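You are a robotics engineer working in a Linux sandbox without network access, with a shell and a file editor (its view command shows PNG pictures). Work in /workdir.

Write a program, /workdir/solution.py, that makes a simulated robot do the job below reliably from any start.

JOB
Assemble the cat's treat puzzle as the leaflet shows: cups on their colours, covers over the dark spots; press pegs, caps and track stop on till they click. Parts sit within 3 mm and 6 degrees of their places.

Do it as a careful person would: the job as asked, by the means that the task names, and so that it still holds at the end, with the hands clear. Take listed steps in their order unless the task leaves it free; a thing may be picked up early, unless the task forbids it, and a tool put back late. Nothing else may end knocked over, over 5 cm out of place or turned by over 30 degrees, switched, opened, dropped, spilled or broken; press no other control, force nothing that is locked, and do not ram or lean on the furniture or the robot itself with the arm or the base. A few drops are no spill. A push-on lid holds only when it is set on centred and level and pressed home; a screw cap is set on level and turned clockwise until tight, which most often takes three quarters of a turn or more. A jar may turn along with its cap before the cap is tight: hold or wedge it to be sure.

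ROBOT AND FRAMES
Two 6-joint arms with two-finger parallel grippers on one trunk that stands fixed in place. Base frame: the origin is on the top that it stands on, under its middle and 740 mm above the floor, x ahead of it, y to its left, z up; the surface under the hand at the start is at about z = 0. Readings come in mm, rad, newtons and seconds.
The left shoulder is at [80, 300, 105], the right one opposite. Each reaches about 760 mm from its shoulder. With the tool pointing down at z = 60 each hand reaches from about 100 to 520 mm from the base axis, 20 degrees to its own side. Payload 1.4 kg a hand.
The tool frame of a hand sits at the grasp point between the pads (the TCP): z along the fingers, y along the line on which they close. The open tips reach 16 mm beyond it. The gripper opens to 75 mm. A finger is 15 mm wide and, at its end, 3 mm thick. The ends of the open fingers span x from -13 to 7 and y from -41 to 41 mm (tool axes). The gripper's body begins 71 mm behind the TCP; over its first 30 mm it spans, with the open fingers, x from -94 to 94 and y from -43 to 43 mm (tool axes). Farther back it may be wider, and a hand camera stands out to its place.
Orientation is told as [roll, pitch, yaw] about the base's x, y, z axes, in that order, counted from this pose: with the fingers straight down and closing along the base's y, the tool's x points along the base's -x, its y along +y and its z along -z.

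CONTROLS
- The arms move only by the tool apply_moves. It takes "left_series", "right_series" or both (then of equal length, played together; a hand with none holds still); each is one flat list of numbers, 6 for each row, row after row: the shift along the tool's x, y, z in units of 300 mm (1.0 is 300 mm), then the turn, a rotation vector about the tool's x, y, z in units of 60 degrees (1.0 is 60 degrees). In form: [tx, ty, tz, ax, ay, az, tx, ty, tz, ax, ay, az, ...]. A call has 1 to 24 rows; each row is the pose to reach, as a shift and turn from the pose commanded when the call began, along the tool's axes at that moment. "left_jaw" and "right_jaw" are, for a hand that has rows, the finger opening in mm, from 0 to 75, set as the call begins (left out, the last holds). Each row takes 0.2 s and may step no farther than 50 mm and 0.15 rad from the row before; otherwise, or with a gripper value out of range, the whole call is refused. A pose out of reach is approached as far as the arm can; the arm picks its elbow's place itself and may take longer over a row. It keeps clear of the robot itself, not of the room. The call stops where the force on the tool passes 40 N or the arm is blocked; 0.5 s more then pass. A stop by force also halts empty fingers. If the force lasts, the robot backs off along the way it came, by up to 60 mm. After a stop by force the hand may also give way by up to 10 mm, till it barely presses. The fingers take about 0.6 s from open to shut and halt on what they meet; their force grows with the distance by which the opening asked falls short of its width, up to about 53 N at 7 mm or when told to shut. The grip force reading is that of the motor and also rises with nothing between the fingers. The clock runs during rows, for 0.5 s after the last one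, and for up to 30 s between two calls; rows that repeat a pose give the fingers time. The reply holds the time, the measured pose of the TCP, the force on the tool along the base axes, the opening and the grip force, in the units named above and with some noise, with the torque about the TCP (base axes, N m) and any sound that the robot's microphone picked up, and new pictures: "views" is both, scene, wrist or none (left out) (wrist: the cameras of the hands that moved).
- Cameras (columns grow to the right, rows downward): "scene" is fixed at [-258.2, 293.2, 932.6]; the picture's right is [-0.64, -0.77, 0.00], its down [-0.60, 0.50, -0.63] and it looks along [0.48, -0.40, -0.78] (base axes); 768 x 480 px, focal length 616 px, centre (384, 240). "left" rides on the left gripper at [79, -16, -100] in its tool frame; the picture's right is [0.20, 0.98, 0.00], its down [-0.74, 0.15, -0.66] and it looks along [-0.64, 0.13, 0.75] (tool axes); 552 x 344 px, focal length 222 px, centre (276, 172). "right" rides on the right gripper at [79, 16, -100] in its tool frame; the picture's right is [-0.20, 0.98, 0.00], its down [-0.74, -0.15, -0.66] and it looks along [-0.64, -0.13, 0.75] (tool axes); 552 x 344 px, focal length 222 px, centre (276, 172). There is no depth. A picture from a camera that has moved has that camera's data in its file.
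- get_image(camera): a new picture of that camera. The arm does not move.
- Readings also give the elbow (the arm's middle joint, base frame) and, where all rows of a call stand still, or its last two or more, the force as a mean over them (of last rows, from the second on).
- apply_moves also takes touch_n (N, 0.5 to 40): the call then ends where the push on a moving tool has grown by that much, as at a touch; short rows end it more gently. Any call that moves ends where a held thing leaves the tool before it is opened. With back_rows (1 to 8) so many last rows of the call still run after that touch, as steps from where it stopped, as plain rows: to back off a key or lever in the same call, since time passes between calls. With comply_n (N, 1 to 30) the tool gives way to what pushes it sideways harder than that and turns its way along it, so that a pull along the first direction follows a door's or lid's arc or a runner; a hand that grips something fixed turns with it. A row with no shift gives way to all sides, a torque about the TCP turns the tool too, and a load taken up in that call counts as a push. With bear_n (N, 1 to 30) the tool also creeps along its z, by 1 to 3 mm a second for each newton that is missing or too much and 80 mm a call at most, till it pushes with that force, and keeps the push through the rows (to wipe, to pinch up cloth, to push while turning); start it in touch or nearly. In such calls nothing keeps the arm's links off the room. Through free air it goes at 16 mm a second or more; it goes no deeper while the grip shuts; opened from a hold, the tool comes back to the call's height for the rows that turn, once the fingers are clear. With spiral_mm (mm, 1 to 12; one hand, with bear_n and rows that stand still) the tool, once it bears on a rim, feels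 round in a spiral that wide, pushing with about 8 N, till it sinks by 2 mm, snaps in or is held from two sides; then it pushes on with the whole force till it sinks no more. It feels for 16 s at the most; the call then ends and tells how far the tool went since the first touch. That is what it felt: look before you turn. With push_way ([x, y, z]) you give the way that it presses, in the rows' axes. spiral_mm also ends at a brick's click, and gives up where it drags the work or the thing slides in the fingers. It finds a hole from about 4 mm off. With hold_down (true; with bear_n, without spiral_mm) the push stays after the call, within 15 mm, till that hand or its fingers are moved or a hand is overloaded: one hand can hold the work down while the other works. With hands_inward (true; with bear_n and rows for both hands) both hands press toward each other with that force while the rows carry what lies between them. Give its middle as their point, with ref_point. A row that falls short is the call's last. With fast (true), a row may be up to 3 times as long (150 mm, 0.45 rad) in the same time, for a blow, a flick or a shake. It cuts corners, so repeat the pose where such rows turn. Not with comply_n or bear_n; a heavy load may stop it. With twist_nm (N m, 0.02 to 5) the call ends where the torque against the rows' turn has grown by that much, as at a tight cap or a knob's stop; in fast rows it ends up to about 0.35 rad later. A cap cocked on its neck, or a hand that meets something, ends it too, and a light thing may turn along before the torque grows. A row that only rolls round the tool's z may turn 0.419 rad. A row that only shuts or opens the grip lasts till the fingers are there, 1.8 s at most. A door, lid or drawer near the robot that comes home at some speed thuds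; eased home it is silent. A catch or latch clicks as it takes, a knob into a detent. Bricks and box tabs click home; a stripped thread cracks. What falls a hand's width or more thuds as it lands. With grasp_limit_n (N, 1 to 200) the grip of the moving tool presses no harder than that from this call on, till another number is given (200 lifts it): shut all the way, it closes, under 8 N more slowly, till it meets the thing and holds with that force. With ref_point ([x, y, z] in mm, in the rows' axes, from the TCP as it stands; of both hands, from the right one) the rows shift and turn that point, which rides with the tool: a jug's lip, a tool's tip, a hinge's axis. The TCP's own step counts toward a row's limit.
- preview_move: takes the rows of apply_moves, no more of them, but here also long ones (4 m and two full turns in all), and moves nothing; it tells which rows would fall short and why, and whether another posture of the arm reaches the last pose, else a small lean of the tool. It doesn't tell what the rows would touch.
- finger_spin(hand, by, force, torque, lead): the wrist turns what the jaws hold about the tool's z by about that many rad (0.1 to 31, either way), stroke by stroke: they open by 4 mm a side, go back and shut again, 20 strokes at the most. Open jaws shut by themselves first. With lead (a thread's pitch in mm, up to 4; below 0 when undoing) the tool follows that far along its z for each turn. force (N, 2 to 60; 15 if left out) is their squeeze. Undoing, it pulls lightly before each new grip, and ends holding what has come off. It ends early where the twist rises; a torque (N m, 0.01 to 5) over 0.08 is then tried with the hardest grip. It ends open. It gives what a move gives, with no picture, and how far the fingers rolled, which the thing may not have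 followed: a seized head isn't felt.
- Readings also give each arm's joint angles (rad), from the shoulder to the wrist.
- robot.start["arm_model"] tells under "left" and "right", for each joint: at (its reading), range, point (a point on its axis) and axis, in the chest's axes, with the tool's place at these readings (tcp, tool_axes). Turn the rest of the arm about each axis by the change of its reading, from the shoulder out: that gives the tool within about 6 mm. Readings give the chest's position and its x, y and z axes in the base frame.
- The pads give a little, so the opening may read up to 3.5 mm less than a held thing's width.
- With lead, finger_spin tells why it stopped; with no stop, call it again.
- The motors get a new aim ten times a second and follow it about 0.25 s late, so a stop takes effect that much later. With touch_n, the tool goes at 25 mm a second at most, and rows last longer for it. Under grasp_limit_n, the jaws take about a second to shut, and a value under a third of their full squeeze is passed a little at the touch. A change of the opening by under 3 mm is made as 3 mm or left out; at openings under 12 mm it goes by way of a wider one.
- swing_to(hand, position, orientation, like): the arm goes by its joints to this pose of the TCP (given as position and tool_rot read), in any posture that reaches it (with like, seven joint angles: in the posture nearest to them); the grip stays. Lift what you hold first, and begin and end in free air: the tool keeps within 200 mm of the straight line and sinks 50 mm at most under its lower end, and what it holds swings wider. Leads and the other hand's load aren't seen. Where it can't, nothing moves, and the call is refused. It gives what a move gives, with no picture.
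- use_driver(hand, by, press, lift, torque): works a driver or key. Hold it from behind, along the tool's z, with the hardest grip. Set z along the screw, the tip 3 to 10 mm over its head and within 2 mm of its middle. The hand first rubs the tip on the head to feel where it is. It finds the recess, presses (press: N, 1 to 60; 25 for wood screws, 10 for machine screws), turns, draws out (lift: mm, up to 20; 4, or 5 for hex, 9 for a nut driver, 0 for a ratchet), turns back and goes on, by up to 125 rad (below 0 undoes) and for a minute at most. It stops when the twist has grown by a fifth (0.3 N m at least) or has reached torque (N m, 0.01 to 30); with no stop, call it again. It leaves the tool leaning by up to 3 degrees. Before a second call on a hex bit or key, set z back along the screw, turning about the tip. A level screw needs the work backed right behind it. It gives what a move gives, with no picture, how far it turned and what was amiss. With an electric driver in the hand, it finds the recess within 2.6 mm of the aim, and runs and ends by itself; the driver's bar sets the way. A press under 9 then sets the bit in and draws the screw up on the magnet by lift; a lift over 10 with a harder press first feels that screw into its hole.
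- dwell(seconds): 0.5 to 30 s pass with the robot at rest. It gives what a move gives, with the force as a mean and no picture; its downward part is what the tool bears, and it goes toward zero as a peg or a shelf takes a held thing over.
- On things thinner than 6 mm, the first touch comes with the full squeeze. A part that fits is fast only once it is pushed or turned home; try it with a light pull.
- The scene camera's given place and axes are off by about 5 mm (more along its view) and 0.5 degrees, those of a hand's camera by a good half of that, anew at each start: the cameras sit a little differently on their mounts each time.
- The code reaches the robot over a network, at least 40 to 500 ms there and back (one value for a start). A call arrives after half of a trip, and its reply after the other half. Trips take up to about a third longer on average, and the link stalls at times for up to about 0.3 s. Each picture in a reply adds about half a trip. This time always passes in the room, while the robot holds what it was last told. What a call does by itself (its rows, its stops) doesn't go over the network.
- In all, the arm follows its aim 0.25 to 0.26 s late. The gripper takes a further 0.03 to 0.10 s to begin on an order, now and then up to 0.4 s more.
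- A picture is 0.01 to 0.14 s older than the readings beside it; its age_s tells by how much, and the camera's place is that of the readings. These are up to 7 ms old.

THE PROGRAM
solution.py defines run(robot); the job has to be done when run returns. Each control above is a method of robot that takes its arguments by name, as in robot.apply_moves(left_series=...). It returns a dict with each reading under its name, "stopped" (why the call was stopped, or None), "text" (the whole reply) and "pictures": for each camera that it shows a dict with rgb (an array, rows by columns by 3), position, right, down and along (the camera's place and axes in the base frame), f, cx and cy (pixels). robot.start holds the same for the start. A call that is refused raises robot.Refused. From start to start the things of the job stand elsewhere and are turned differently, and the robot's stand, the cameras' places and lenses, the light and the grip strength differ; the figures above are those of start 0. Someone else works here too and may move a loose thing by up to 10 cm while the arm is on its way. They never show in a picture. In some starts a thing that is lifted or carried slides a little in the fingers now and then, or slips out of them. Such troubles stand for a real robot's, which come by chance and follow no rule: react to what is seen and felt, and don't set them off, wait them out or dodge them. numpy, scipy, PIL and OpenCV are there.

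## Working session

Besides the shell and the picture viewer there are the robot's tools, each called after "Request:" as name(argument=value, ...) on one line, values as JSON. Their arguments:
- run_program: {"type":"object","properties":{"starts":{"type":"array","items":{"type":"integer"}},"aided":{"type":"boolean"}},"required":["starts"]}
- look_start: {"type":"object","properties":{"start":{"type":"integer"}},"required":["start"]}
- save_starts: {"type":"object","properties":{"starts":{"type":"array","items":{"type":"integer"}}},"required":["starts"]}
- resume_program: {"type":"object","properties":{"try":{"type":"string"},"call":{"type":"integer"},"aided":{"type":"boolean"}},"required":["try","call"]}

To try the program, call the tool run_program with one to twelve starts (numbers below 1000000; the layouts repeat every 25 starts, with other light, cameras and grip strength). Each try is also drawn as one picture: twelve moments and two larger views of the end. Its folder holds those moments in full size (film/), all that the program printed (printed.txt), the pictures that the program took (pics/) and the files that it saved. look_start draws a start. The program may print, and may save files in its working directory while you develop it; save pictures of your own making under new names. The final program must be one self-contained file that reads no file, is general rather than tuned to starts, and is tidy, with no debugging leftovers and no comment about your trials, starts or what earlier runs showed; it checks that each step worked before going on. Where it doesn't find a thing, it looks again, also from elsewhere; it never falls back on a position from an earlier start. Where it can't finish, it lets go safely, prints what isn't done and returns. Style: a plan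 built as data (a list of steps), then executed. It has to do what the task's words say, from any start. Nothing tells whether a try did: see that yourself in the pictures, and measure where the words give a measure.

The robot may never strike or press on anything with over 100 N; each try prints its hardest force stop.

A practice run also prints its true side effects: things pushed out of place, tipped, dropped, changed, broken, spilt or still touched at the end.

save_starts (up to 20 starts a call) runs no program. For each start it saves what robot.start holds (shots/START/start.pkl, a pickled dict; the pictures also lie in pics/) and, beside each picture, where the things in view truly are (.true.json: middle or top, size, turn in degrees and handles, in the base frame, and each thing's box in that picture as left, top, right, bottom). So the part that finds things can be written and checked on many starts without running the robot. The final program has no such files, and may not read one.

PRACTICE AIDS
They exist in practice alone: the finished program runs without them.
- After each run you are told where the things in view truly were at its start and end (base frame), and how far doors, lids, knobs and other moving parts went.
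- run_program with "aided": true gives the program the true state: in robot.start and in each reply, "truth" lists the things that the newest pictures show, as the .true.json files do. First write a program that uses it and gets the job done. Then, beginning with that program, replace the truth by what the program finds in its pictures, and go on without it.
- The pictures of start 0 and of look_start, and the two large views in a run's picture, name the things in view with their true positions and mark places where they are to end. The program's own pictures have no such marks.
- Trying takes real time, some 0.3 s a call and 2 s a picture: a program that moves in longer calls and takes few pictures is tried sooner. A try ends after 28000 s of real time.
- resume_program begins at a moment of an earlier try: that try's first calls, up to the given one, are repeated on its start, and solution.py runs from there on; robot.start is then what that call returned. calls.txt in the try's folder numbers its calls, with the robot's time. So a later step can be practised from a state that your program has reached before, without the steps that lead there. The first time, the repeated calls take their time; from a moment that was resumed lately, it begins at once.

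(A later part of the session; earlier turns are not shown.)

```bash
cd /workdir; cat src/kin.py src/see.py src/models.py
```

```text
import numpy as np
from scipy.spatial.transform import Rotation

# ---------------------------------------------------------------- poses and arm kinematics
DOWN = np.diag([-1.0, 1.0, -1.0])
ARM_BASE = {"left": np.array([60.0, 300.0]), "right": np.array([60.0, -300.0])}
UPPER, FORE, FORE_BEND, WRIST = 264.0, 252.24, 0.2402, 74.0
TCP_FROM_WRIST = np.array([44.0, 0.0, 166.3])
JOINT_LOW = np.array([-2.58, -1.535, 0.035, -1.535, -1.535, -2.059])
JOINT_HIGH = np.array([2.58, 2.059, 3.054, 1.535, 1.535, 2.059])
deg = np.radians


def rot(axis, angle):
    """Rotation matrices about a coordinate axis (0, 1 or 2), for one angle or an array of them."""
    angle = np.asarray(angle, float)
    i, j = (axis + 1) % 3, (axis + 2) % 3
    m = np.zeros(angle.shape + (3, 3))
    m[..., axis, axis] = 1
    m[..., i, i] = m[..., j, j] = np.cos(angle)
    m[..., j, i] = np.sin(angle)
    m[..., i, j] = -m[..., j, i]
    return m


def pose(position=(0, 0, 0), rotation=np.eye(3)):
    position, rotation = np.asarray(position, float), np.asarray(rotation, float)
    t = np.zeros(np.broadcast_shapes(position.shape[:-1], rotation.shape[:-2]) + (4, 4))
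    t[..., :3, :3], t[..., :3, 3], t[..., 3, 3] = rotation, position, 1
    return t


def inv(t):
    return np.linalg.inv(t)


def carry(t, points):
    """Points given in the frame t, in the frame that t is given in."""
    return np.asarray(points, float) @ np.swapaxes(t[..., :3, :3], -1, -2) + (t[..., None, :3, 3] if t.ndim > 2 else t[:3, 3])


def twist(v):
    """The pose for a shift v[:3] and a rotation vector v[3:]."""
    return pose(v[:3], Rotation.from_rotvec(v[3:]).as_matrix())


def untwist(t):
    return np.r_[t[:3, 3], Rotation.from_matrix(t[:3, :3]).as_rotvec()]


def shifted(t, shift):
    t = t.copy()
    t[..., :3, 3] += shift
    return t


def unit(v):
    return v / np.maximum(np.linalg.norm(v, axis=-1, keepdims=True), 1e-12)


def wrap(angle):
    return (angle + np.pi) % (2 * np.pi) - np.pi


def tool_axes(yaw, lean=0.0):
    """Fingers down, turned by yaw; a positive lean raises the camera's side."""
    return rot(2, yaw) @ rot(1, lean) @ DOWN


def arm_frames(hand, q):
    """Shoulder, elbow and wrist pitch points, and the tool pose, for joint angles q (..., 6)."""
    q = np.asarray(q, float)
    pitch = q[..., 1] + q[..., 2] + q[..., 3]
    out = np.stack([np.cos(q[..., 0]), np.sin(q[..., 0]), 0 * pitch], -1)
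    up = np.array([0.0, 0.0, 1.0])

    def link(length, angle):
        return length * (np.sin(angle)[..., None] * out + np.cos(angle)[..., None] * up)

    shoulder = np.r_[ARM_BASE[hand], 105.0] + 20 * out
    elbow = shoulder + link(UPPER, q[..., 1])
    knuckle = elbow + link(FORE, q[..., 1] + q[..., 2] - FORE_BEND)
    axes = rot(2, q[..., 0]) @ rot(1, pitch - np.pi) @ rot(0, q[..., 4]) @ DOWN @ rot(2, q[..., 5])
    return shoulder, elbow, knuckle, pose(knuckle + link(WRIST, pitch) + axes @ TCP_FROM_WRIST, axes)


def forward(hand, q):
    return arm_frames(hand, q)[3]


def joints_for(hand, t):
    """Joint angles for tool poses t (..., 4, 4); NaN where the arm is too short."""
    axes = t[..., :3, :3]
    centre = t[..., :3, 3] - axes @ TCP_FROM_WRIST
    d = centre[..., :2] - ARM_BASE[hand]
    turn = np.arctan2(d[..., 1], d[..., 0])
    local = rot(2, -turn) @ axes
    pitch = np.arctan2(local[..., 0, 2], local[..., 2, 2]) % (2 * np.pi)
    side = np.arcsin(np.clip(local[..., 1, 2], -1, 1))
    rest = DOWN @ rot(0, -side) @ rot(1, np.pi - pitch) @ local
    roll = np.arctan2(rest[..., 1, 0], rest[..., 0, 0])
    r = np.hypot(d[..., 0], d[..., 1]) - 20 - WRIST * np.sin(pitch)
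    z = centre[..., 2] - 105 - WRIST * np.cos(pitch)
    c = (r * r + z * z - UPPER ** 2 - FORE ** 2) / (2 * UPPER * FORE)
    bend = np.arccos(np.where(np.abs(c) < 1, c, np.nan))
    lean = np.arctan2(r, z) - np.arctan2(FORE * np.sin(bend), UPPER + FORE * np.cos(bend))
    elbow = bend + FORE_BEND
    return np.stack([turn, lean, elbow, pitch - lean - elbow, side, roll], -1)


def joint_margin(q):
    """How far (rad) the nearest joint is from its end; negative when out of reach."""
    room = np.minimum(q - JOINT_LOW, JOINT_HIGH - q)
    room[..., 2] = np.minimum(room[..., 2], q[..., 2] - FORE_BEND - 0.3)
    return np.nan_to_num(room.min(-1), nan=-1.0)
import cv2
from kin import *

# ---------------------------------------------------------------- pictures and outline fitting
HUES = {  # hue, half width of the hue band, least saturation
    "red": (0, 10, 0.42), "orange": (21, 8, 0.56), "yellow": (46, 12, 0.55), "green": (128, 26, 0.33),
    "teal": (177, 18, 0.36), "blue": (222, 14, 0.46), "purple": (267, 22, 0.33), "wood": (33, 12, 0.24)}


def ramp(x, low, high):
    return np.clip((x - low) / (high - low), 0, 1)


def hsv_of(rgb):
    return cv2.cvtColor(np.ascontiguousarray(rgb, np.float32).reshape(-1, 1, 3), cv2.COLOR_RGB2HSV).reshape(rgb.shape)


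def likeness(hsv, colour):
    """From 0 to 1: how much these pixels look like the named colour."""
    hue, sat, val = np.moveaxis(hsv, -1, 0)
    if colour == "white":
        return ramp(sat, 0.34, 0.2) * ramp(val, 0.2, 0.35)
    if colour == "black":
        return ramp(val, 0.36, 0.22) * ramp(sat * val, 0.11, 0.06)
    if colour == "brown":
        return ramp(val, 0.72, 0.55) * ramp(np.abs((hue - 22 + 180) % 360 - 180), 35, 20) * ramp(sat, 0.1, 0.2)
    centre, width, least = HUES[colour]
    off = np.abs((hue - centre + 180) % 360 - 180)
    return ramp(off, width + 4, width - 1) * ramp(sat, least - 0.07, least + 0.05) * ramp(val, 0.03, 0.07)


class Picture:
    """One picture with its lens data; `place` is the camera's pose in the base frame as it is read."""

    def __init__(self, shot):
        self.rgb = shot["rgb"].astype(np.float32) / 255
        self.soft = cv2.GaussianBlur(self.rgb, (0, 0), 0.6)
        self.hsv = hsv_of(self.soft)
        self.f, self.centre = shot["f"], np.array([shot["cx"], shot["cy"]]) - 0.5
        axes = Rotation.from_matrix(np.c_[shot["right"], shot["down"], shot["along"]]).as_matrix()
        self.place = pose(shot["position"], axes)
        self.height, self.width = self.rgb.shape[:2]
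        self.hidden = np.zeros((self.height, self.width), np.uint8)

    def project(self, points):
        return points[..., :2] / np.maximum(points[..., 2:], 8.0) * self.f + self.centre

    def rays(self, pixels):
        pixels = np.asarray(pixels, float)
        return np.concatenate([(pixels - self.centre) / self.f, np.ones(pixels.shape[:-1] + (1,))], -1)

    def inside(self, pixels, margin=0):
        return ((pixels >= margin) & (pixels <= np.array([self.width, self.height]) - 1 - margin)).all(-1)

    def at(self, image, pixels):
        p = np.round(pixels).astype(int)
        return image[np.clip(p[..., 1], 0, self.height - 1), np.clip(p[..., 0], 0, self.width - 1)]

    def sample(self, pixels):
        p = pixels.astype(np.float32)
        return cv2.remap(self.soft, p[..., 0], p[..., 1], cv2.INTER_LINEAR, borderMode=cv2.BORDER_REPLICATE)

    def hull(self, points):
        """Indices and pixels of the outline of a convex body given in the camera's frame."""
        pixels = self.project(points)
        order = cv2.convexHull(pixels.astype(np.float32), returnPoints=False)[:, 0]
        return order, pixels[order]

    def cover(self, bodies):
        """How many of these convex bodies (camera frame) cover each pixel."""
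        count = np.zeros((self.height, self.width), np.uint8)
        for points in bodies:
            if points[:, 2].max() > 8:
                corners = self.hull(points)[1]
                low = np.maximum(corners.min(0), 0).astype(int)
                high = np.minimum(corners.max(0) + 2, (self.width, self.height)).astype(int)
                if (high > low).all():
                    patch = np.zeros((high - low)[::-1], np.uint8)
                    cv2.fillConvexPoly(patch, np.round((corners - low) * 8).astype(np.int32), 1, shift=3)
                    count[low[1]:high[1], low[0]:high[0]] += patch
        return count


class Shape:
    """A convex body or a flat mark of one colour, with the colour that surrounds it if that is known."""

    def __init__(self, points, colour, around=None, solid=True, weight=1.0, hole=None):
        self.points, self.colour, self.around = np.asarray(points, float), colour, around
        self.solid, self.weight, self.hole = solid, weight, hole


def lathe(profile, centre=(0, 0), sides=28):
    """Corners of a round body from (radius, z) pairs."""
    a = np.arange(sides) * 2 * np.pi / sides
    grow = 2 / (1 + np.cos(np.pi / sides))
    return np.array([(centre[0] + grow * r * np.cos(t), centre[1] + grow * r * np.sin(t), z) for r, z in profile for t in a])


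def block(xs, ys, zs):
    return np.array([(x, y, z) for x in xs for y in ys for z in zs], float)


def outline(picture, shapes, t, hidden, spacing=2.5):
    """Visible outline samples of the shapes at the pose t: points in their frame, image normals, shape numbers."""
    bodies = [carry(t, s.points) for s in shapes]
    count = picture.cover([b for b, s in zip(bodies, shapes) if s.solid])
    points, normals, owners = [np.zeros((0, 3))], [np.zeros((0, 2))], [np.zeros(0, int)]
    for n, (shape, body) in enumerate(zip(shapes, bodies)):
        if shape.weight == 0 or body[:, 2].min() < 10:
            continue
        order, corners = picture.hull(body)
        if len(order) < 3 or (corners.max(0) < 0).any() or (corners.min(0) > (picture.width, picture.height)).any():
            continue
        step = np.roll(corners, -1, 0) - corners
        length = np.maximum(np.linalg.norm(step, axis=1), 1e-6)
        ends = np.cumsum(length)
        along = np.linspace(0, ends[-1], int(np.clip(ends[-1] / spacing, 8, 260)), endpoint=False)
        k = np.searchsorted(ends, along, side="right")
        a, b = order[k], order[(k + 1) % len(order)]
        part = 1 - (ends[k] - along) / length[k]
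        part = part * body[a, 2] / np.maximum(part * body[a, 2] + (1 - part) * body[b, 2], 1e-6)
        p = shape.points[a] + part[:, None] * (shape.points[b] - shape.points[a])
        normal = np.c_[step[k, 1], -step[k, 0]] / length[k, None]
        pixels = picture.project(carry(t, p))
        keep = picture.inside(pixels, 3) & (picture.at(hidden, pixels) == 0)
        if shape.hole is not None:
            keep &= picture.at(picture.cover([carry(t, shape.hole)]), pixels - 0.5 * normal) > 0
            normal = -normal
        else:
            keep &= picture.at(count, pixels + 2.2 * normal) == 0
            if not shape.solid:
                keep &= picture.at(count, pixels - 2.0 * normal) == 0
        points.append(p[keep])
        normals.append(normal[keep])
        owners.append(np.full(keep.sum(), n))
    return np.concatenate(points), np.concatenate(normals), np.concatenate(owners)


def edge_scores(picture, shapes, pixels, normals, owners, reach):
    """For steps of half a pixel along each normal: how well an edge of the expected colours fits there."""
    steps = np.arange(-2 * reach - 4, 2 * reach + 5) / 2
    rgb = picture.sample(pixels[:, None] + steps[:, None] * normals[:, None])
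    hsv = hsv_of(rgb)
    slope = np.linalg.norm(rgb[:, 5:-3] - rgb[:, 3:-5], axis=-1) / (0.25 + (hsv[:, :-8, 2] + hsv[:, 8:, 2]) / 2)
    fits = np.zeros(slope.shape, np.float32)
    kinds = [(s.colour, s.around) for s in shapes]
    for colour, around in set(kinds):
        rows = np.array([k == (colour, around) for k in kinds])[owners]
        inner, outer = hsv[rows, :-8], hsv[rows, 8:]
        like = likeness(hsv[rows], colour)
        if colour in ("brown", "black"):
            fit = like[:, :-8] * ramp(inner[..., 2] / (outer[..., 2] + 1e-3), 0.85, 0.68)
        elif colour == "white" and around is None:
            lighter = np.maximum(ramp(inner[..., 2] - outer[..., 2], 0.0, 0.06), ramp(outer[..., 1] - inner[..., 1], 0.1, 0.2))
            fit = like[:, :-8] * np.maximum(lighter, 0.3)
        else:
            fit = like[:, :-8] * (1 - 0.9 * like[:, 8:])
        fits[rows] = fit * (likeness(outer, around) if around else 1)
    return steps[4:-4], slope, fits


def find_edges(picture, shapes, pixels, normals, owners, reach):
    """The offset along each normal to its best edge, and how good that edge is."""
    steps, slope, fits = edge_scores(picture, shapes, pixels, normals, owners, reach)
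    peak = np.zeros(slope.shape, bool)
    peak[:, 1:-1] = (slope[:, 1:-1] >= slope[:, :-2]) & (slope[:, 1:-1] > slope[:, 2:])
    quality = np.sqrt(ramp(slope, 0.015, 0.25)) * fits * peak
    best = np.clip((quality * (1 - 0.45 * (steps / reach) ** 2)).argmax(1), 1, len(steps) - 2)
    rows = np.arange(len(best))
    before, here, after = slope[rows, best - 1], slope[rows, best], slope[rows, best + 1]
    fine = np.clip(0.5 * (before - after) / np.minimum(before - 2 * here + after, -1e-6), -0.5, 0.5)
    return steps[best] + fine / 2, quality[rows, best]


class Fit:
    """A fitted pose in the camera's frame, its covariance (own frame), and how much of the outline bears it out."""

    def __init__(self, t, cov, agree, seen):
        self.t, self.cov, self.agree, self.seen = t, cov, agree, seen
        self.share = agree / max(seen, 1)


def fit_outline(picture, shapes, guess, spread, reaches=(6, 4, 2.5, 2), start=None, hidden=None, noise=1.2):
    """Move the shapes onto their edges. `spread` is the guess's covariance, or its six standard deviations."""
    hidden = picture.hidden if hidden is None else hidden
    spread = np.asarray(spread, float)
    prior = np.linalg.inv(spread) if spread.ndim == 2 else np.diag(spread ** -2.0)
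    t, info, agree, seen = (guess if start is None else start), prior, 0, 0
    weights = np.array([s.weight for s in shapes])
    for reach in reaches:
        points, normals, owners = outline(picture, shapes, t, hidden)
        seen = len(points)
        if seen < 6:
            return Fit(t, np.linalg.inv(prior), 0, seen)
        pixels = picture.project(carry(t, points))
        offsets, quality = find_edges(picture, shapes, pixels, normals, owners, reach)
        edges = pixels + offsets[:, None] * normals
        for width in (reach, reach / 2, max(reach / 4, 0.5)):
            seen_at = carry(t, points)
            miss = ((edges - picture.project(seen_at)) * normals).sum(1)
            pull = np.c_[normals, -(normals * seen_at[:, :2]).sum(1) / seen_at[:, 2]] * (picture.f / seen_at[:, 2:]) @ t[:3, :3]
            jacobian = np.c_[pull, np.cross(points, pull)]
            w = weights[owners] * ramp(quality, 0.05, 0.6) / (1 + (miss / width) ** 2) ** 2 / noise ** 2
            info = prior + jacobian.T @ (w[:, None] * jacobian)
            t = t @ twist(np.linalg.solve(info, jacobian.T @ (w * miss) - prior @ untwist(inv(guess) @ t)))
        agree = int(((np.abs(miss) < 1.1) & (quality > 0.15)).sum())
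    return Fit(t, np.linalg.inv(info), agree, seen)


def slide_onto_edges(picture, shapes, t, reach, hidden=None, turns=(0.0,)):
    """Shift and turn the shapes across the picture, by up to `reach` pixels, to where their outline fits best."""
    points, normals, owners = outline(picture, shapes, t, picture.hidden if hidden is None else hidden, 3.5)
    if len(points) < 6:
        return t
    seen_at = carry(t, points)
    pixels = picture.project(seen_at)
    _, slope, fits = edge_scores(picture, shapes, pixels, normals, owners, reach)
    quality = cv2.GaussianBlur((np.sqrt(ramp(slope, 0.015, 0.25)) * fits).astype(np.float32), (11, 1), 1 + reach / 10)
    line = np.linspace(-reach, reach, 2 * min(int(reach), 14) + 1)
    shifts = np.stack(np.meshgrid(line, line), -1).reshape(-1, 2)
    shifts = shifts[np.hypot(*shifts.T) <= reach]
    middle = seen_at.mean(0)
    options = []
    for turn in turns:
        turned = pose(middle) @ twist(np.r_[0, 0, 0, turn * unit(middle)]) @ pose(-middle)
        flow = picture.project(carry(turned, seen_at)) - pixels
        index = np.clip(np.round(2 * (shifts @ normals.T + (flow * normals).sum(1) + reach)).astype(int), 0, 4 * reach)
        total = quality[np.arange(len(points)), index].sum(1)
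        options.append((total.max(), shifts[total.argmax()], turned))
    _, shift, turned = max(options, key=lambda o: o[0])
    return shifted(turned @ t, np.r_[shift * middle[2] / picture.f, 0])
from see import *

# ---------------------------------------------------------------- the puzzle and the gripper, in mm
BOARD_TOP = 30.0
WELLS = {"red": (-146, 64), "yellow": (-86, 64), "green": (-26, 64), "blue": (34, 64)}
POSTS = [(-150, 0), (-50, 0)]
TRACK = -64.0
STOP_HOLE = (10.5, TRACK)
PINS = [(122, 32)] + [(122 + 42 * np.cos(a), 32 + 42 * np.sin(a)) for a in deg(30 + 60 * np.arange(6))]


def oval(centre, half):
    return lathe([(1, 0)], sides=20) * (*half, 1) + (*centre, 0)


def board_shapes():
    """The bare board. Its frame has z = 0 on the top face and x along the track toward the open end."""
    marks = [(lathe([(27.9, 0)], place, 48), colour) for colour, place in WELLS.items()]
    marks += [(lathe([(11.8, 0)], (u + 44, v)), "brown") for u, v in POSTS]
    marks += [(lathe([(10.9, 0)], (u, TRACK)), "brown") for u in (-143, -83, -23)]
    marks += [(lathe([(11.1, 0)], STOP_HOLE), "brown"), (oval((145.2, -74.7), (9.2, 8.4)), "brown")]
    marks += [(oval(toe, (3.8, 5.0)), "brown") for toe in [(150.3, -56.9), (139.9, -56.9), (158.3, -65), (132, -65)]]
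    white = [lathe(profile, post, 16) for post in POSTS for profile in ([(6.4, 0), (6.4, 7.7)], [(3.9, 7.7), (3.9, 15.5), (2.9, 16.5)])]
    white += [lathe([(3.9, 0), (3.9, 6.8), (2.9, 7.8)], pin, 16) for pin in PINS]
    white += [block((-166.2, -3.9), (TRACK + side * inner, TRACK + side * 28.2), heights)
              for side in (-1, 1) for inner, heights in ((13, (7.3, 10.3)), (22, (0, 7.3)))]
    white += [block((-178, -166.2), (TRACK - 28.2, TRACK + 28.2), (0, 9.4))]
    return ([Shape(points, colour, "wood", solid=False) for points, colour in marks] + [Shape(points, "white", "wood") for points in white]
            + [Shape(block((-180, 180), (-100, 100), (-BOARD_TOP, 0)), "wood", solid=False, weight=0.4)])


def part_bodies(kind):
    """The convex pieces of a part; its origin is the middle of its underside (of a cover: under its hole)."""
    if kind == "slider":
        flange = np.r_[block((-22, 22), (-17, 17), (0, 5.5)), block((-19, 19), (-20, 20), (0, 5.5))]
        return [flange, block((-22, 22), (-11.5, 11.5), (5.5, 12)), lathe([(9, 12), (9, 31), (8, 32)])]
    if kind == "cover":
        return [lathe([(15, 0), (15, 8)]), block((0, 44), (-9, 9), (0, 7.4)), lathe([(17, 0), (17, 7.2)], (44, 0)),
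                lathe([(6.8, 7.2), (6.8, 25), (5.8, 26)], (44, 0))]
    return [lathe({"cap": [(11, 0), (11, 13.5), (8.4, 18)], "cup": [(22, 0), (22, 44)], "stop": [(10, 0), (10, 42)],
                   "peg": [(9, 0), (8.8, 9), (8.1, 30), (6.5, 37)]}[kind])]


FINGER = np.array([  # z, x on the camera's side, x on the far side, outer y, inner y on the camera's side, inner y on the far side
    (17.9, 3.6, -2.8, 2.3, 0, 0), (14.9, 5.2, -5.6, 2.8, 0, 0), (3.9, 5.6, -14.7, 4.8, 0, -0.2), (-8.1, 4.7, -25.8, 7.2, -0.8, 0.4),
    (-28.1, 4.9, -46.2, 14.8, 1.1, 2.2), (-53.1, 4.3, -79.9, 26.4, 4, 1.9), (-61.1, 3.9, -92, 26, 5, 2.3)])


def gripper_shapes(opening):
    """Both fingers and the gripper's body, in the tool's frame."""
    shapes = [Shape(block((8, -94), (-55, 55), (-62, -110)), "black", weight=0)]
    for side in (-1, 1):
        rings = np.array([[(near, outer, z), (near, near_in, z), (far, 0.8 * outer, z), (far, far_in, z)]
                          for z, near, far, outer, near_in, far_in in FINGER])
        rings = (rings + (0, opening / 2, 0)) * (1, side, 1)
        shapes += [Shape(rings[a:b].reshape(-1, 3), "black") for a, b in ((0, 3), (2, 4), (3, 5), (4, 7))]
    return shapes
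```

```bash
cd /workdir; cat src/arm.py src/find.py src/world.py
```

```text
from models import *

# ---------------------------------------------------------------- where the hands really are, and moving them
HANDS = ("left", "right")
PLAY = np.array([3.3, 0.6, 0.3, 0.5, 0.6, 1.5]) / 1000  # half the backlash of each joint
STICTION = np.array([4.5, 9.0, 8.5, 6.0, 7.0, 7.5]) / 1000  # how far each joint trails its command
STIFFNESS = np.array([80.0, 80.0, 80.0, 40.0, 10.0, 10.0]) * 1000  # N mm per rad


def read_pose(reply, hand):
    return pose(reply[hand + "_position"], Rotation.from_euler("xyz", reply[hand + "_tool_rot"]).as_matrix() @ DOWN)


def gravity(hand, q):
    """The moment of the arm's weight about each joint, in rough units."""
    shoulder, elbow, knuckle, t = arm_frames(hand, np.asarray(q)[..., None, :] + np.r_[np.zeros((1, 6)), np.eye(6) * 1e-4])
    heights = (0.75 * shoulder + 1.25 * elbow + knuckle)[..., 2] + t[..., 2, :] @ (0.4 * np.r_[-TCP_FROM_WRIST, 1] + (-32, 0, -80, 0.8))
    return (heights[..., :1] - heights[..., 1:]) * 100


def jacobian(hand, q, point):
    """How a point that rides with the tool shifts, and the tool turns, for each joint (base axes)."""
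    t = forward(hand, q + np.r_[np.zeros((1, 6)), np.eye(6) * 1e-5])
    places = t[:, :3] @ np.r_[point, 1]
    return np.c_[places[1:] - places[0], Rotation.from_matrix(t[1:, :3, :3] @ t[0, :3, :3].T).as_rotvec()].T * 1e5


class Gauge:
    """A Kalman filter for what the readings leave out, learnt from pictures of the board and of the fingers.

    For each hand: joint offsets, sag, backlash, a remainder that fades as the arm moves, and the camera's mount.
    Last come the board's x, y and yaw."""

    LOCAL = 0.002

    def __init__(self, start):
        self.mounts = {hand: inv(read_pose(start, hand)) @ Picture(start["pictures"][hand]).place for hand in HANDS}
        mean = np.r_[np.zeros(6), 0, 0.0004, 0.0028, 0.0105, -0.0055, 0, PLAY, np.zeros(12)]
        spread = np.r_[[0.035] * 6, 1e-6, 0.0006, 0.001, 0.004, 0.004, 1e-6, 0.0004 + PLAY / 4, [self.LOCAL] * 6, [3.0] * 3, [0.006] * 3]
        self.x, self.cov = np.r_[mean, mean, 0, 0, 0], np.diag(np.r_[spread, spread, 10, 10, 0.04] ** 2)

    def terms(self, hand, x=None):
        return (self.x if x is None else x)[30 * HANDS.index(hand):][:30].reshape(5, 6)

    def error(self, hand, load, slack, x=None):
        offset, sag, play, local, _ = self.terms(hand, x)
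        return offset + sag * load - play * slack + local

    def mount(self, hand, x=None):
        return self.mounts[hand] @ twist(self.terms(hand, x)[4])

    def board(self, x=None):
        x = self.x if x is None else x
        return pose((x[-3], x[-2], BOARD_TOP), rot(2, x[-1]))

    def set_board(self, x, y, yaw):
        self.x[-3:] = x, y, yaw
        self.cov[-3:], self.cov[:, -3:] = 0, 0
        self.cov[-3:, -3:] = np.diag([10.0, 10.0, 0.04]) ** 2

    def loosen_board(self, by):
        self.cov[-3:, -3:] += np.diag([by, by, by / 150]) ** 2

    def moved(self, hand, turned):
        """Let the local remainder fade after the joints have turned by that much."""
        keep = np.exp(-(turned + 0.3 * turned.max() + 0.004) / 0.5)
        k = 30 * HANDS.index(hand) + 18 + np.arange(6)
        self.x[k] *= keep
        self.cov[k] *= keep[:, None]
        self.cov[:, k] *= keep
        self.cov[k, k] += self.LOCAL ** 2 * (1 - keep ** 2)

    def expect(self, model, x=None):
        """The pose that a model of the state gives, and its slope."""
        x = self.x if x is None else x
        t = model(x)
        near = inv(t) @ np.array([model(x + step) for step in np.eye(len(x)) * 1e-5])
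        return t, np.c_[near[:, :3, 3], Rotation.from_matrix(near[:, :3, :3]).as_rotvec()].T * 1e5

    def learn(self, model, guess, spread, fit):
        """Take in an outline fit that began at `guess` with the covariance `spread`."""
        told = np.linalg.inv(fit.cov) - np.linalg.inv(spread)
        pull = np.linalg.solve(spread, untwist(inv(guess) @ fit.t))
        prior, x = np.linalg.inv(self.cov), self.x
        for _ in range(3 if np.linalg.norm(fit.t[:3, 3] - guess[:3, 3]) > 2 else 1):
            t, slope = self.expect(model, x)
            info = prior + slope.T @ told @ slope
            x = x + np.linalg.solve(info, slope.T @ (pull - told @ untwist(inv(fit.t) @ t)) - prior @ (x - self.x))
        cov = np.linalg.inv(info)
        self.x, self.cov = x, (cov + cov.T) / 2


class Arm:
    """One arm, moved along paths of true joint angles; makes up for sag, friction and backlash."""

    def __init__(self, robot, hand, gauge):
        self.robot, self.hand, self.gauge = robot, hand, gauge
        self.read = joints_for(hand, read_pose(robot.start, hand))
        self.slack, self.heading = np.zeros(6), np.zeros(6)
        self.aim = self.read + self.droop(self.read)
        self.lag = np.c_[np.zeros(6), STICTION]
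        self.lag_cov = np.tile(np.diag([0.008, 0.002]) ** 2, (6, 1, 1))
        self.opening = self.jaw = robot.start[hand + "_opening"]
        self.reply, self.halted = robot.start, False

    def droop(self, q):
        return gravity(self.hand, q) * (0, 0, 0.0035, 0, -0.015, 0) + (0, 0, -0.02, 0, 0, 0)

    @property
    def q(self):
        return self.read + self.gauge.error(self.hand, gravity(self.hand, self.read), self.slack)

    @property
    def tool(self):
        return forward(self.hand, self.q)

    def camera_model(self):
        """The camera's true pose at this moment, as a function of the gauge's state."""
        read, slack, load = self.read.copy(), self.slack.copy(), gravity(self.hand, self.read)
        return lambda x: forward(self.hand, read + self.gauge.error(self.hand, load, slack, x)) @ self.gauge.mount(self.hand, x)

    def commands(self, path):
        """Joint commands that drag the joints along a path of true angles."""
        load = gravity(self.hand, path)
        centre, band = self.lag.T
        slack, at, trail = self.slack, self.q, self.aim - self.read - self.droop(self.read) - centre
        out = []
        for q, droop, weight in zip(path, self.droop(path), load):
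            go = np.abs(q - at) > 0.0005
            slack, trail = np.where(go, np.sign(q - at), slack), np.where(go, np.sign(q - at) * band, trail)
            at = np.where(go, q, at)
            out.append(at - self.gauge.error(self.hand, weight, slack) + droop + centre + trail)
        return np.array(out)

    def send(self, aims, jaw=None, look=False, free=True, **options):
        """Play joint commands as rows, in as many calls as that takes; a stop ends it."""
        aims = self.within_limits(np.asarray(aims))
        self.jaw = self.jaw if jaw is None else float(np.clip(jaw, 0, 75))
        for first in range(0, len(aims), 24):
            batch = aims[first:first + 24]
            rows = [untwist(t) / np.repeat([300, np.pi / 3], 3) for t in inv(forward(self.hand, self.aim)) @ forward(self.hand, batch)]
            asked = {self.hand + "_series": np.ravel(rows).tolist(), **options}
            if jaw is not None and first == 0:
                asked[self.hand + "_jaw"] = self.jaw
            if look and first + 24 >= len(aims):
                asked["views"] = "wrist"
            reply = self.robot.apply_moves(**asked)
            self.halted = bool(reply["stopped"]) or "out of reach" in reply["text"]
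            self.take(reply, batch, free and not self.halted)
            if self.halted or "bear_n" in options:
                self.aim = self.read + self.droop(self.read) + self.lag[:, 0]
                self.lag_cov[:, 0, 0] += 0.01 ** 2
                break
        return reply

    def within_limits(self, aims):
        """The same commands with rows put in between where a step would be too long."""
        out = [self.aim]
        for aim in aims:
            step = untwist(inv(forward(self.hand, out[-1])) @ forward(self.hand, aim))
            count = int(max(np.linalg.norm(step[:3]) / 48, np.linalg.norm(step[3:]) / 0.144)) + 1
            out += list(np.linspace(out[-1], aim, count + 1)[1:])
        return np.array(out[1:])

    def take(self, reply, aims, free):
        """Follow the backlash through the rows, and learn how the joints trail their commands."""
        read = joints_for(self.hand, read_pose(reply, self.hand))
        centre, band = self.lag.T
        at, heading, turned = self.read, np.zeros(6), np.zeros(6)
        pulled = aims - self.droop(aims) - centre if free else []
        for k, aim in enumerate(list(pulled) + [read]):
            now = np.clip(at, aim - band, aim + band) if k < len(pulled) else read
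            if k < len(pulled):
                heading = np.where(np.abs(now - at) > 0.0003, np.sign(now - at), heading)
            if k != len(pulled) - 1:
                self.slack = np.clip(self.slack + (now - at) / PLAY, -1, 1)
                turned, at = turned + np.abs(now - at), now
        self.gauge.moved(self.hand, turned)
        self.lag_cov[:, 0, 0] += 0.0005 ** 2 + np.minimum(turned.max(), 0.5) * 0.004 ** 2
        trail = aims[-1] - read - self.droop(read)
        for j in np.flatnonzero(heading):
            h = np.array([1, heading[j]])
            gain = self.lag_cov[j] @ h / (h @ self.lag_cov[j] @ h + 0.001 ** 2)
            self.lag[j] += gain * np.clip(trail[j] - h @ self.lag[j], -0.02, 0.02)
            self.lag_cov[j] -= np.outer(gain, h @ self.lag_cov[j]) - np.diag([0, 0.0002 ** 2])
        self.lag[:, 1] = np.clip(self.lag[:, 1], STICTION / 3, STICTION * 2)
        self.aim, self.read, self.reply, self.opening = aims[-1], read, reply, reply[self.hand + "_opening"]

    def paced(self, path, speed):
        """Rows along a dense path: `speed` mm a row at the most, easing in and out."""
        path = np.r_[[self.q], path]
        t = forward(self.hand, path)
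        turns = Rotation.from_matrix(np.swapaxes(t[:-1, :3, :3], 1, 2) @ t[1:, :3, :3]).magnitude()
        steps = np.maximum(np.linalg.norm(np.diff(t[:, :3, 3], axis=0), axis=1), np.maximum(turns, np.abs(np.diff(path, axis=0)).max(1) * 0.6) * 320)
        along = np.r_[0, np.cumsum(steps + 1e-9)]
        count = int(along[-1] / speed + 1.6)
        pace = np.minimum(np.minimum(np.arange(count) + 1, 2 * (count - np.arange(count)) - 1), 3.0 if count > 2 else 1.5)
        pace[-1] = min(pace[-1], 1)
        marks = np.cumsum(pace) / pace.sum() * along[-1]
        return np.stack([np.interp(marks, along, column) for column in path.T], -1)

    def follow(self, path, speed=42, rest=0, **options):
        aims = self.commands(self.paced(path, speed))
        return self.send(np.r_[aims, np.tile(aims[-1], (rest, 1))], **options)

    def line(self, target, start=None):
        """True joint angles along the straight way to a tool pose."""
        start = self.tool if start is None else start
        turn = Rotation.from_matrix(start[:3, :3].T @ target[:3, :3]).as_rotvec()
        share = np.linspace(0, 1, int(np.linalg.norm(target[:3, 3] - start[:3, 3]) / 8 + np.linalg.norm(turn) * 20) + 2)[1:, None]
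        return joints_for(self.hand, pose(start[:3, 3] + share * (target - start)[:3, 3], start[:3, :3] @ Rotation.from_rotvec(share * turn).as_matrix()))

    def stay(self, rows=1, **options):
        return self.send(np.tile(self.aim, (rows, 1)), **options)

    def settle(self, target, point=(0, 0, 0), within=0.4, tries=4):
        """Bring a point that rides with the tool to where it lies at the target pose; the wrist rests if it can."""
        for _ in range(tries):
            q, now = self.q, self.tool
            miss = np.r_[carry(target, point) - carry(now, point), Rotation.from_matrix(target[:3, :3] @ now[:3, :3].T).as_rotvec()]
            if np.linalg.norm(miss[:3]) < within and np.linalg.norm(miss[3:]) < 0.015:
                break
            slope = jacobian(self.hand, q, point)
            step = np.linalg.solve(slope, miss)
            step[3:] *= np.abs(step[3:]) > 0.007
            step[:3] = np.linalg.solve(slope[:3, :3], miss[:3] - slope[:3, 3:] @ step[3:])
            self.send(self.commands([q + step] * 2))
            if self.halted:
                break
        return np.linalg.norm(carry(target, point) - carry(self.tool, point))
from arm import *

# ---------------------------------------------------------------- finding the board and the leaflet
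BOARD = board_shapes()


def plan_view(picture, camera, xs, ys, height):
    """What the picture shows of a level plane, on a grid: colours, and whether each point is in sight."""
    seen_at = carry(inv(camera), np.stack(np.meshgrid(xs, ys, [height], indexing="ij"), -1)[:, :, 0].reshape(-1, 3))
    pixels = picture.project(seen_at).reshape(len(xs), len(ys), 2)
    return picture.sample(pixels), picture.inside(pixels) & (seen_at[:, 2] > 8).reshape(pixels.shape[:2]) & (picture.at(picture.hidden, pixels) == 0)


def match_board(picture, camera, yaws):
    """Score, x, y and yaw of the best match of the board's colours, seen from above."""
    cell = 4.0
    xs, ys = np.arange(-150, 800, cell), np.arange(-750, 750, cell)
    rgb, seen = plan_view(picture, camera, xs, ys, BOARD_TOP)
    hsv = hsv_of(rgb)
    maps = {colour: (likeness(hsv, colour) * seen).astype(np.float32) for colour in (*WELLS, "wood", "white")}
    grid = np.stack(np.meshgrid(*[np.arange(-56, 57) * cell] * 2, indexing="ij"), -1)
    best = (-1.0, 0.0, 0.0, 0.0)
    for yaw in yaws:
        u, v = np.moveaxis(grid @ rot(2, yaw)[:2, :2], -1, 0)
        outside = np.maximum(np.abs(u) - 180, np.abs(v) - 100)
        rails = (np.abs(np.abs(v - TRACK) - 21) < 8) & (np.abs(u + 88) < 88)
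        stamps = {colour: np.abs(np.hypot(u - at[0], v - at[1]) - 22) < 7 for colour, at in WELLS.items()}
        wood = (outside < 0) & ~rails & ~sum(np.hypot(u - at[0], v - at[1]) < 28 for at in WELLS.values()).astype(bool)
        rim = (outside > 6) & (outside < 22)
        stamps = {colour: stamp / stamp.sum() for colour, stamp in stamps.items()}
        stamps["white"], stamps["wood"] = rails / rails.sum() - 0.7 * wood / wood.sum(), 3 * wood / wood.sum() - 1.5 * rim / rim.sum()
        score = sum(cv2.matchTemplate(maps[colour], stamp.astype(np.float32), cv2.TM_CCORR) for colour, stamp in stamps.items()) / 8
        i, j = np.unravel_index(score.argmax(), score.shape)
        best = max(best, (float(score[i, j]), xs[i + 56], ys[j + 56], yaw))
    return best


LEAFLET = np.array([[int(c) for c in row] for row in """
    0111122212122222121111122223 0121012222122222231111121222 1000012200012421111232111242 0000000100111111232122343222
    0154200001354312455434555542 1667763113454434444444445554 0025763124444413445432346554 1000110111234411123431113454
    2110014300112321111332111242 1232101111001111111111011122 2455532125410001110123244111 2445443344443200343224465211
    2344443102343113334444344311 1113444100011002334344333101 2243244100420000024555433000 1022000004876310016888777640
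    1046610156667775115778777740 1344431135676777515777777740 1134442000136775114666777750 1111221101011341114444666620
    """.split()], float)  # how dark the print is, in squares of 15 mm


def match_leaflet(views, board_y):
    """The pose of the middle of the leaflet's lower edge, from (picture, camera) pairs, and how well the print matches there."""
    up, across = np.meshgrid(292.5 - 15 * np.arange(20), 202.5 - 15 * np.arange(28), indexing="ij")
    sheet = np.stack([up * np.cos(deg(62)), across, up * np.sin(deg(62))], -1).reshape(-1, 3)
    best = np.array([540.0, board_y, 0.0])
    for steps, counts, blur in (((14, 14, 0.09), (6, 16, 4), 9), ((5, 5, 0.03), (4, 4, 4), 5), ((2, 2, 0.01), (3, 3, 3), 5)):
        tries = best + block(*[np.arange(-n, n + 1) * step for step, n in zip(steps, counts)])
        points = carry(pose(tries * (1, 1, 0), rot(2, tries[:, 2])), sheet).astype(np.float32)
        score, weight = np.zeros(len(tries)), 0.0
        for picture, camera in views:
            sigma = blur * picture.f / np.linalg.norm(camera[:3, 3] - (best[0] + 70, best[1], 130))
            dark = cv2.GaussianBlur(1 - picture.rgb[..., 2], (0, 0), sigma)
            pixels = picture.project(carry(inv(camera), points))
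            seen = picture.inside(pixels) & (picture.at(picture.hidden, pixels) == 0)
            count = seen.sum(1, keepdims=True) + 1e-6
            a, b = [(v - (v * seen).sum(1, keepdims=True) / count) * seen for v in (picture.at(dark, pixels), LEAFLET.ravel())]
            score += (a * b).sum(1) / np.sqrt((a * a).sum(1) * (b * b).sum(1) + 1e-6) * count[:, 0]
            weight += count[:, 0]
        best = tries[(score / np.sqrt(weight + 200)).argmax()]
    return pose(best * (1, 1, 0), rot(2, best[2])), (score / (weight + 100)).max()
from find import *

# ---------------------------------------------------------------- what is known of the table
KINDS = {  # where the fingers hold it, its width there, its length, the squeeze (N), and how many turns look alike
    "slider": ((0, 0, 20), 18, 32, 200, 2), "stop": ((0, 0, 28), 20, 42, 200, 24), "cover": ((44, 0, 15.5), 13.6, 26, 200, 1),
    "cap": ((0, 0, 8), 22, 18, 200, 24), "peg": ((0, 0, 23), 16.8, 37, 200, 24), "cup": ((0, 0, 33), 44, 44, 18, 24)}


class Part:
    """A part: its pose `t` in the base frame, or in the board's frame once it is mounted."""

    def __init__(self, kind, colour, t=None):
        self.kind, self.colour, self.t = kind, colour, t
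        self.shapes = [Shape(points, colour) for points in part_bodies(kind)]
        self.points = np.concatenate([s.points for s in self.shapes])
        grip, self.width, self.length, self.squeeze, self.symmetry = KINDS[kind]
        self.grip, self.round = np.array(grip, float), self.symmetry == 24
        self.mounted = False

    def resting(self, place, yaw, tilt):
        """Its pose on the table with the grip point over `place`, tipped by `tilt` toward `yaw`."""
        axes = rot(2, yaw) @ rot(1, tilt)
        height = -((self.points - self.grip) @ rot(1, tilt)[2]).min()
        place = np.asarray(place, float)[..., :2]
        return pose(np.concatenate([place, np.full(place.shape[:-1] + (1,), height)], -1) - axes @ self.grip, axes)


def in_own_axes(t, shift, turn):
    """A covariance in the pose's own axes, from standard deviations along and about the outer axes."""
    axes = np.kron(np.eye(2), t[:3, :3])
    return axes.T @ np.diag(np.r_[np.broadcast_to(shift, 3), np.broadcast_to(turn, 3)] ** 2) @ axes


class World:
    def __init__(self, robot):
        self.robot = robot
        self.gauge = Gauge(robot.start)
        self.arms = {hand: Arm(robot, hand, self.gauge) for hand in HANDS}
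        self.parts = []
        self.leaflet = None

    def leaflet_bodies(self):
        """The leaning leaflet as steps, with a margin."""
        if self.leaflet is None:
            return []
        return [carry(self.leaflet, block((z * 0.53 - 22, 200), (-222, 222), (z + 10,))) for z in range(0, 270, 10)]

    def picture(self, arm, held=()):
        """The hand's newest picture, with the gripper and what it holds masked out."""
        if arm.hand not in arm.reply["pictures"]:
            arm.stay(look=True)
        picture = Picture(arm.reply["pictures"][arm.hand])
        picture.model = arm.camera_model()
        tool = inv(self.gauge.mount(arm.hand))
        picture.gripper = cv2.dilate(picture.cover([carry(tool, s.points) for s in gripper_shapes(arm.opening)]), np.ones((5, 5), np.uint8))
        picture.hidden = cv2.dilate(picture.gripper | picture.cover([carry(tool, points) for points in held]), np.ones((7, 7), np.uint8))
        return picture

    def sight_fingers(self, arm, picture):
        """Learn where the camera sits from where it sees the fingers."""
        def model(x):
            return inv(self.gauge.mount(arm.hand, x))

        guess, slope = self.gauge.expect(model)
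        spread = slope @ self.gauge.cov @ slope.T
        fit = fit_outline(picture, gripper_shapes(arm.opening), guess, spread, (10, 6, 4, 2.5, 2), hidden=0 * picture.hidden, noise=2.5)
        if fit.share > 0.55:
            self.gauge.learn(model, guess, spread, fit)
        return fit

    def sight_board(self, picture, search=False):
        """Learn from the board's outline in a hand's picture; with `search`, find it by its colours first."""
        def model(x):
            return inv(picture.model(x)) @ self.gauge.board(x)

        shapes = BOARD + [Shape(carry(p.t, s.points), p.colour, weight=0) for p in self.parts if p.mounted for s in p.shapes]
        guess, slope = self.gauge.expect(model)
        spread = slope @ self.gauge.cov @ slope.T
        start, reaches = guess, (6, 4, 2.5, 2)
        if search:
            camera = picture.model(self.gauge.x)
            _, x, y, yaw = match_board(picture, camera, self.gauge.x[-1] + deg(np.arange(-12, 13, 3)))
            start, reaches = inv(camera) @ pose((x, y, BOARD_TOP), rot(2, yaw)), (12, 9, 6, 4, 2.5, 2)
        fit = fit_outline(picture, shapes, guess, spread, reaches, start)
        if fit.agree >= 60 and fit.share > 0.45:
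            self.gauge.learn(model, guess, spread, fit)
        return fit

    def sight_part(self, picture, part, t, shift, turn, reach=0):
        """Fit a part near the pose t (base frame), given how far off that may be."""
        def model(x):
            return inv(picture.model(x)) @ t

        guess, slope = self.gauge.expect(model)
        spread = slope @ self.gauge.cov @ slope.T + in_own_axes(t, shift, turn)
        start = slide_onto_edges(picture, part.shapes, guess, reach, picture.gripper) if reach else guess
        fit = fit_outline(picture, part.shapes, guess, spread, (5, 3, 2, 2), start, picture.gripper)
        fit.pose = picture.model(self.gauge.x) @ fit.t
        return fit
```

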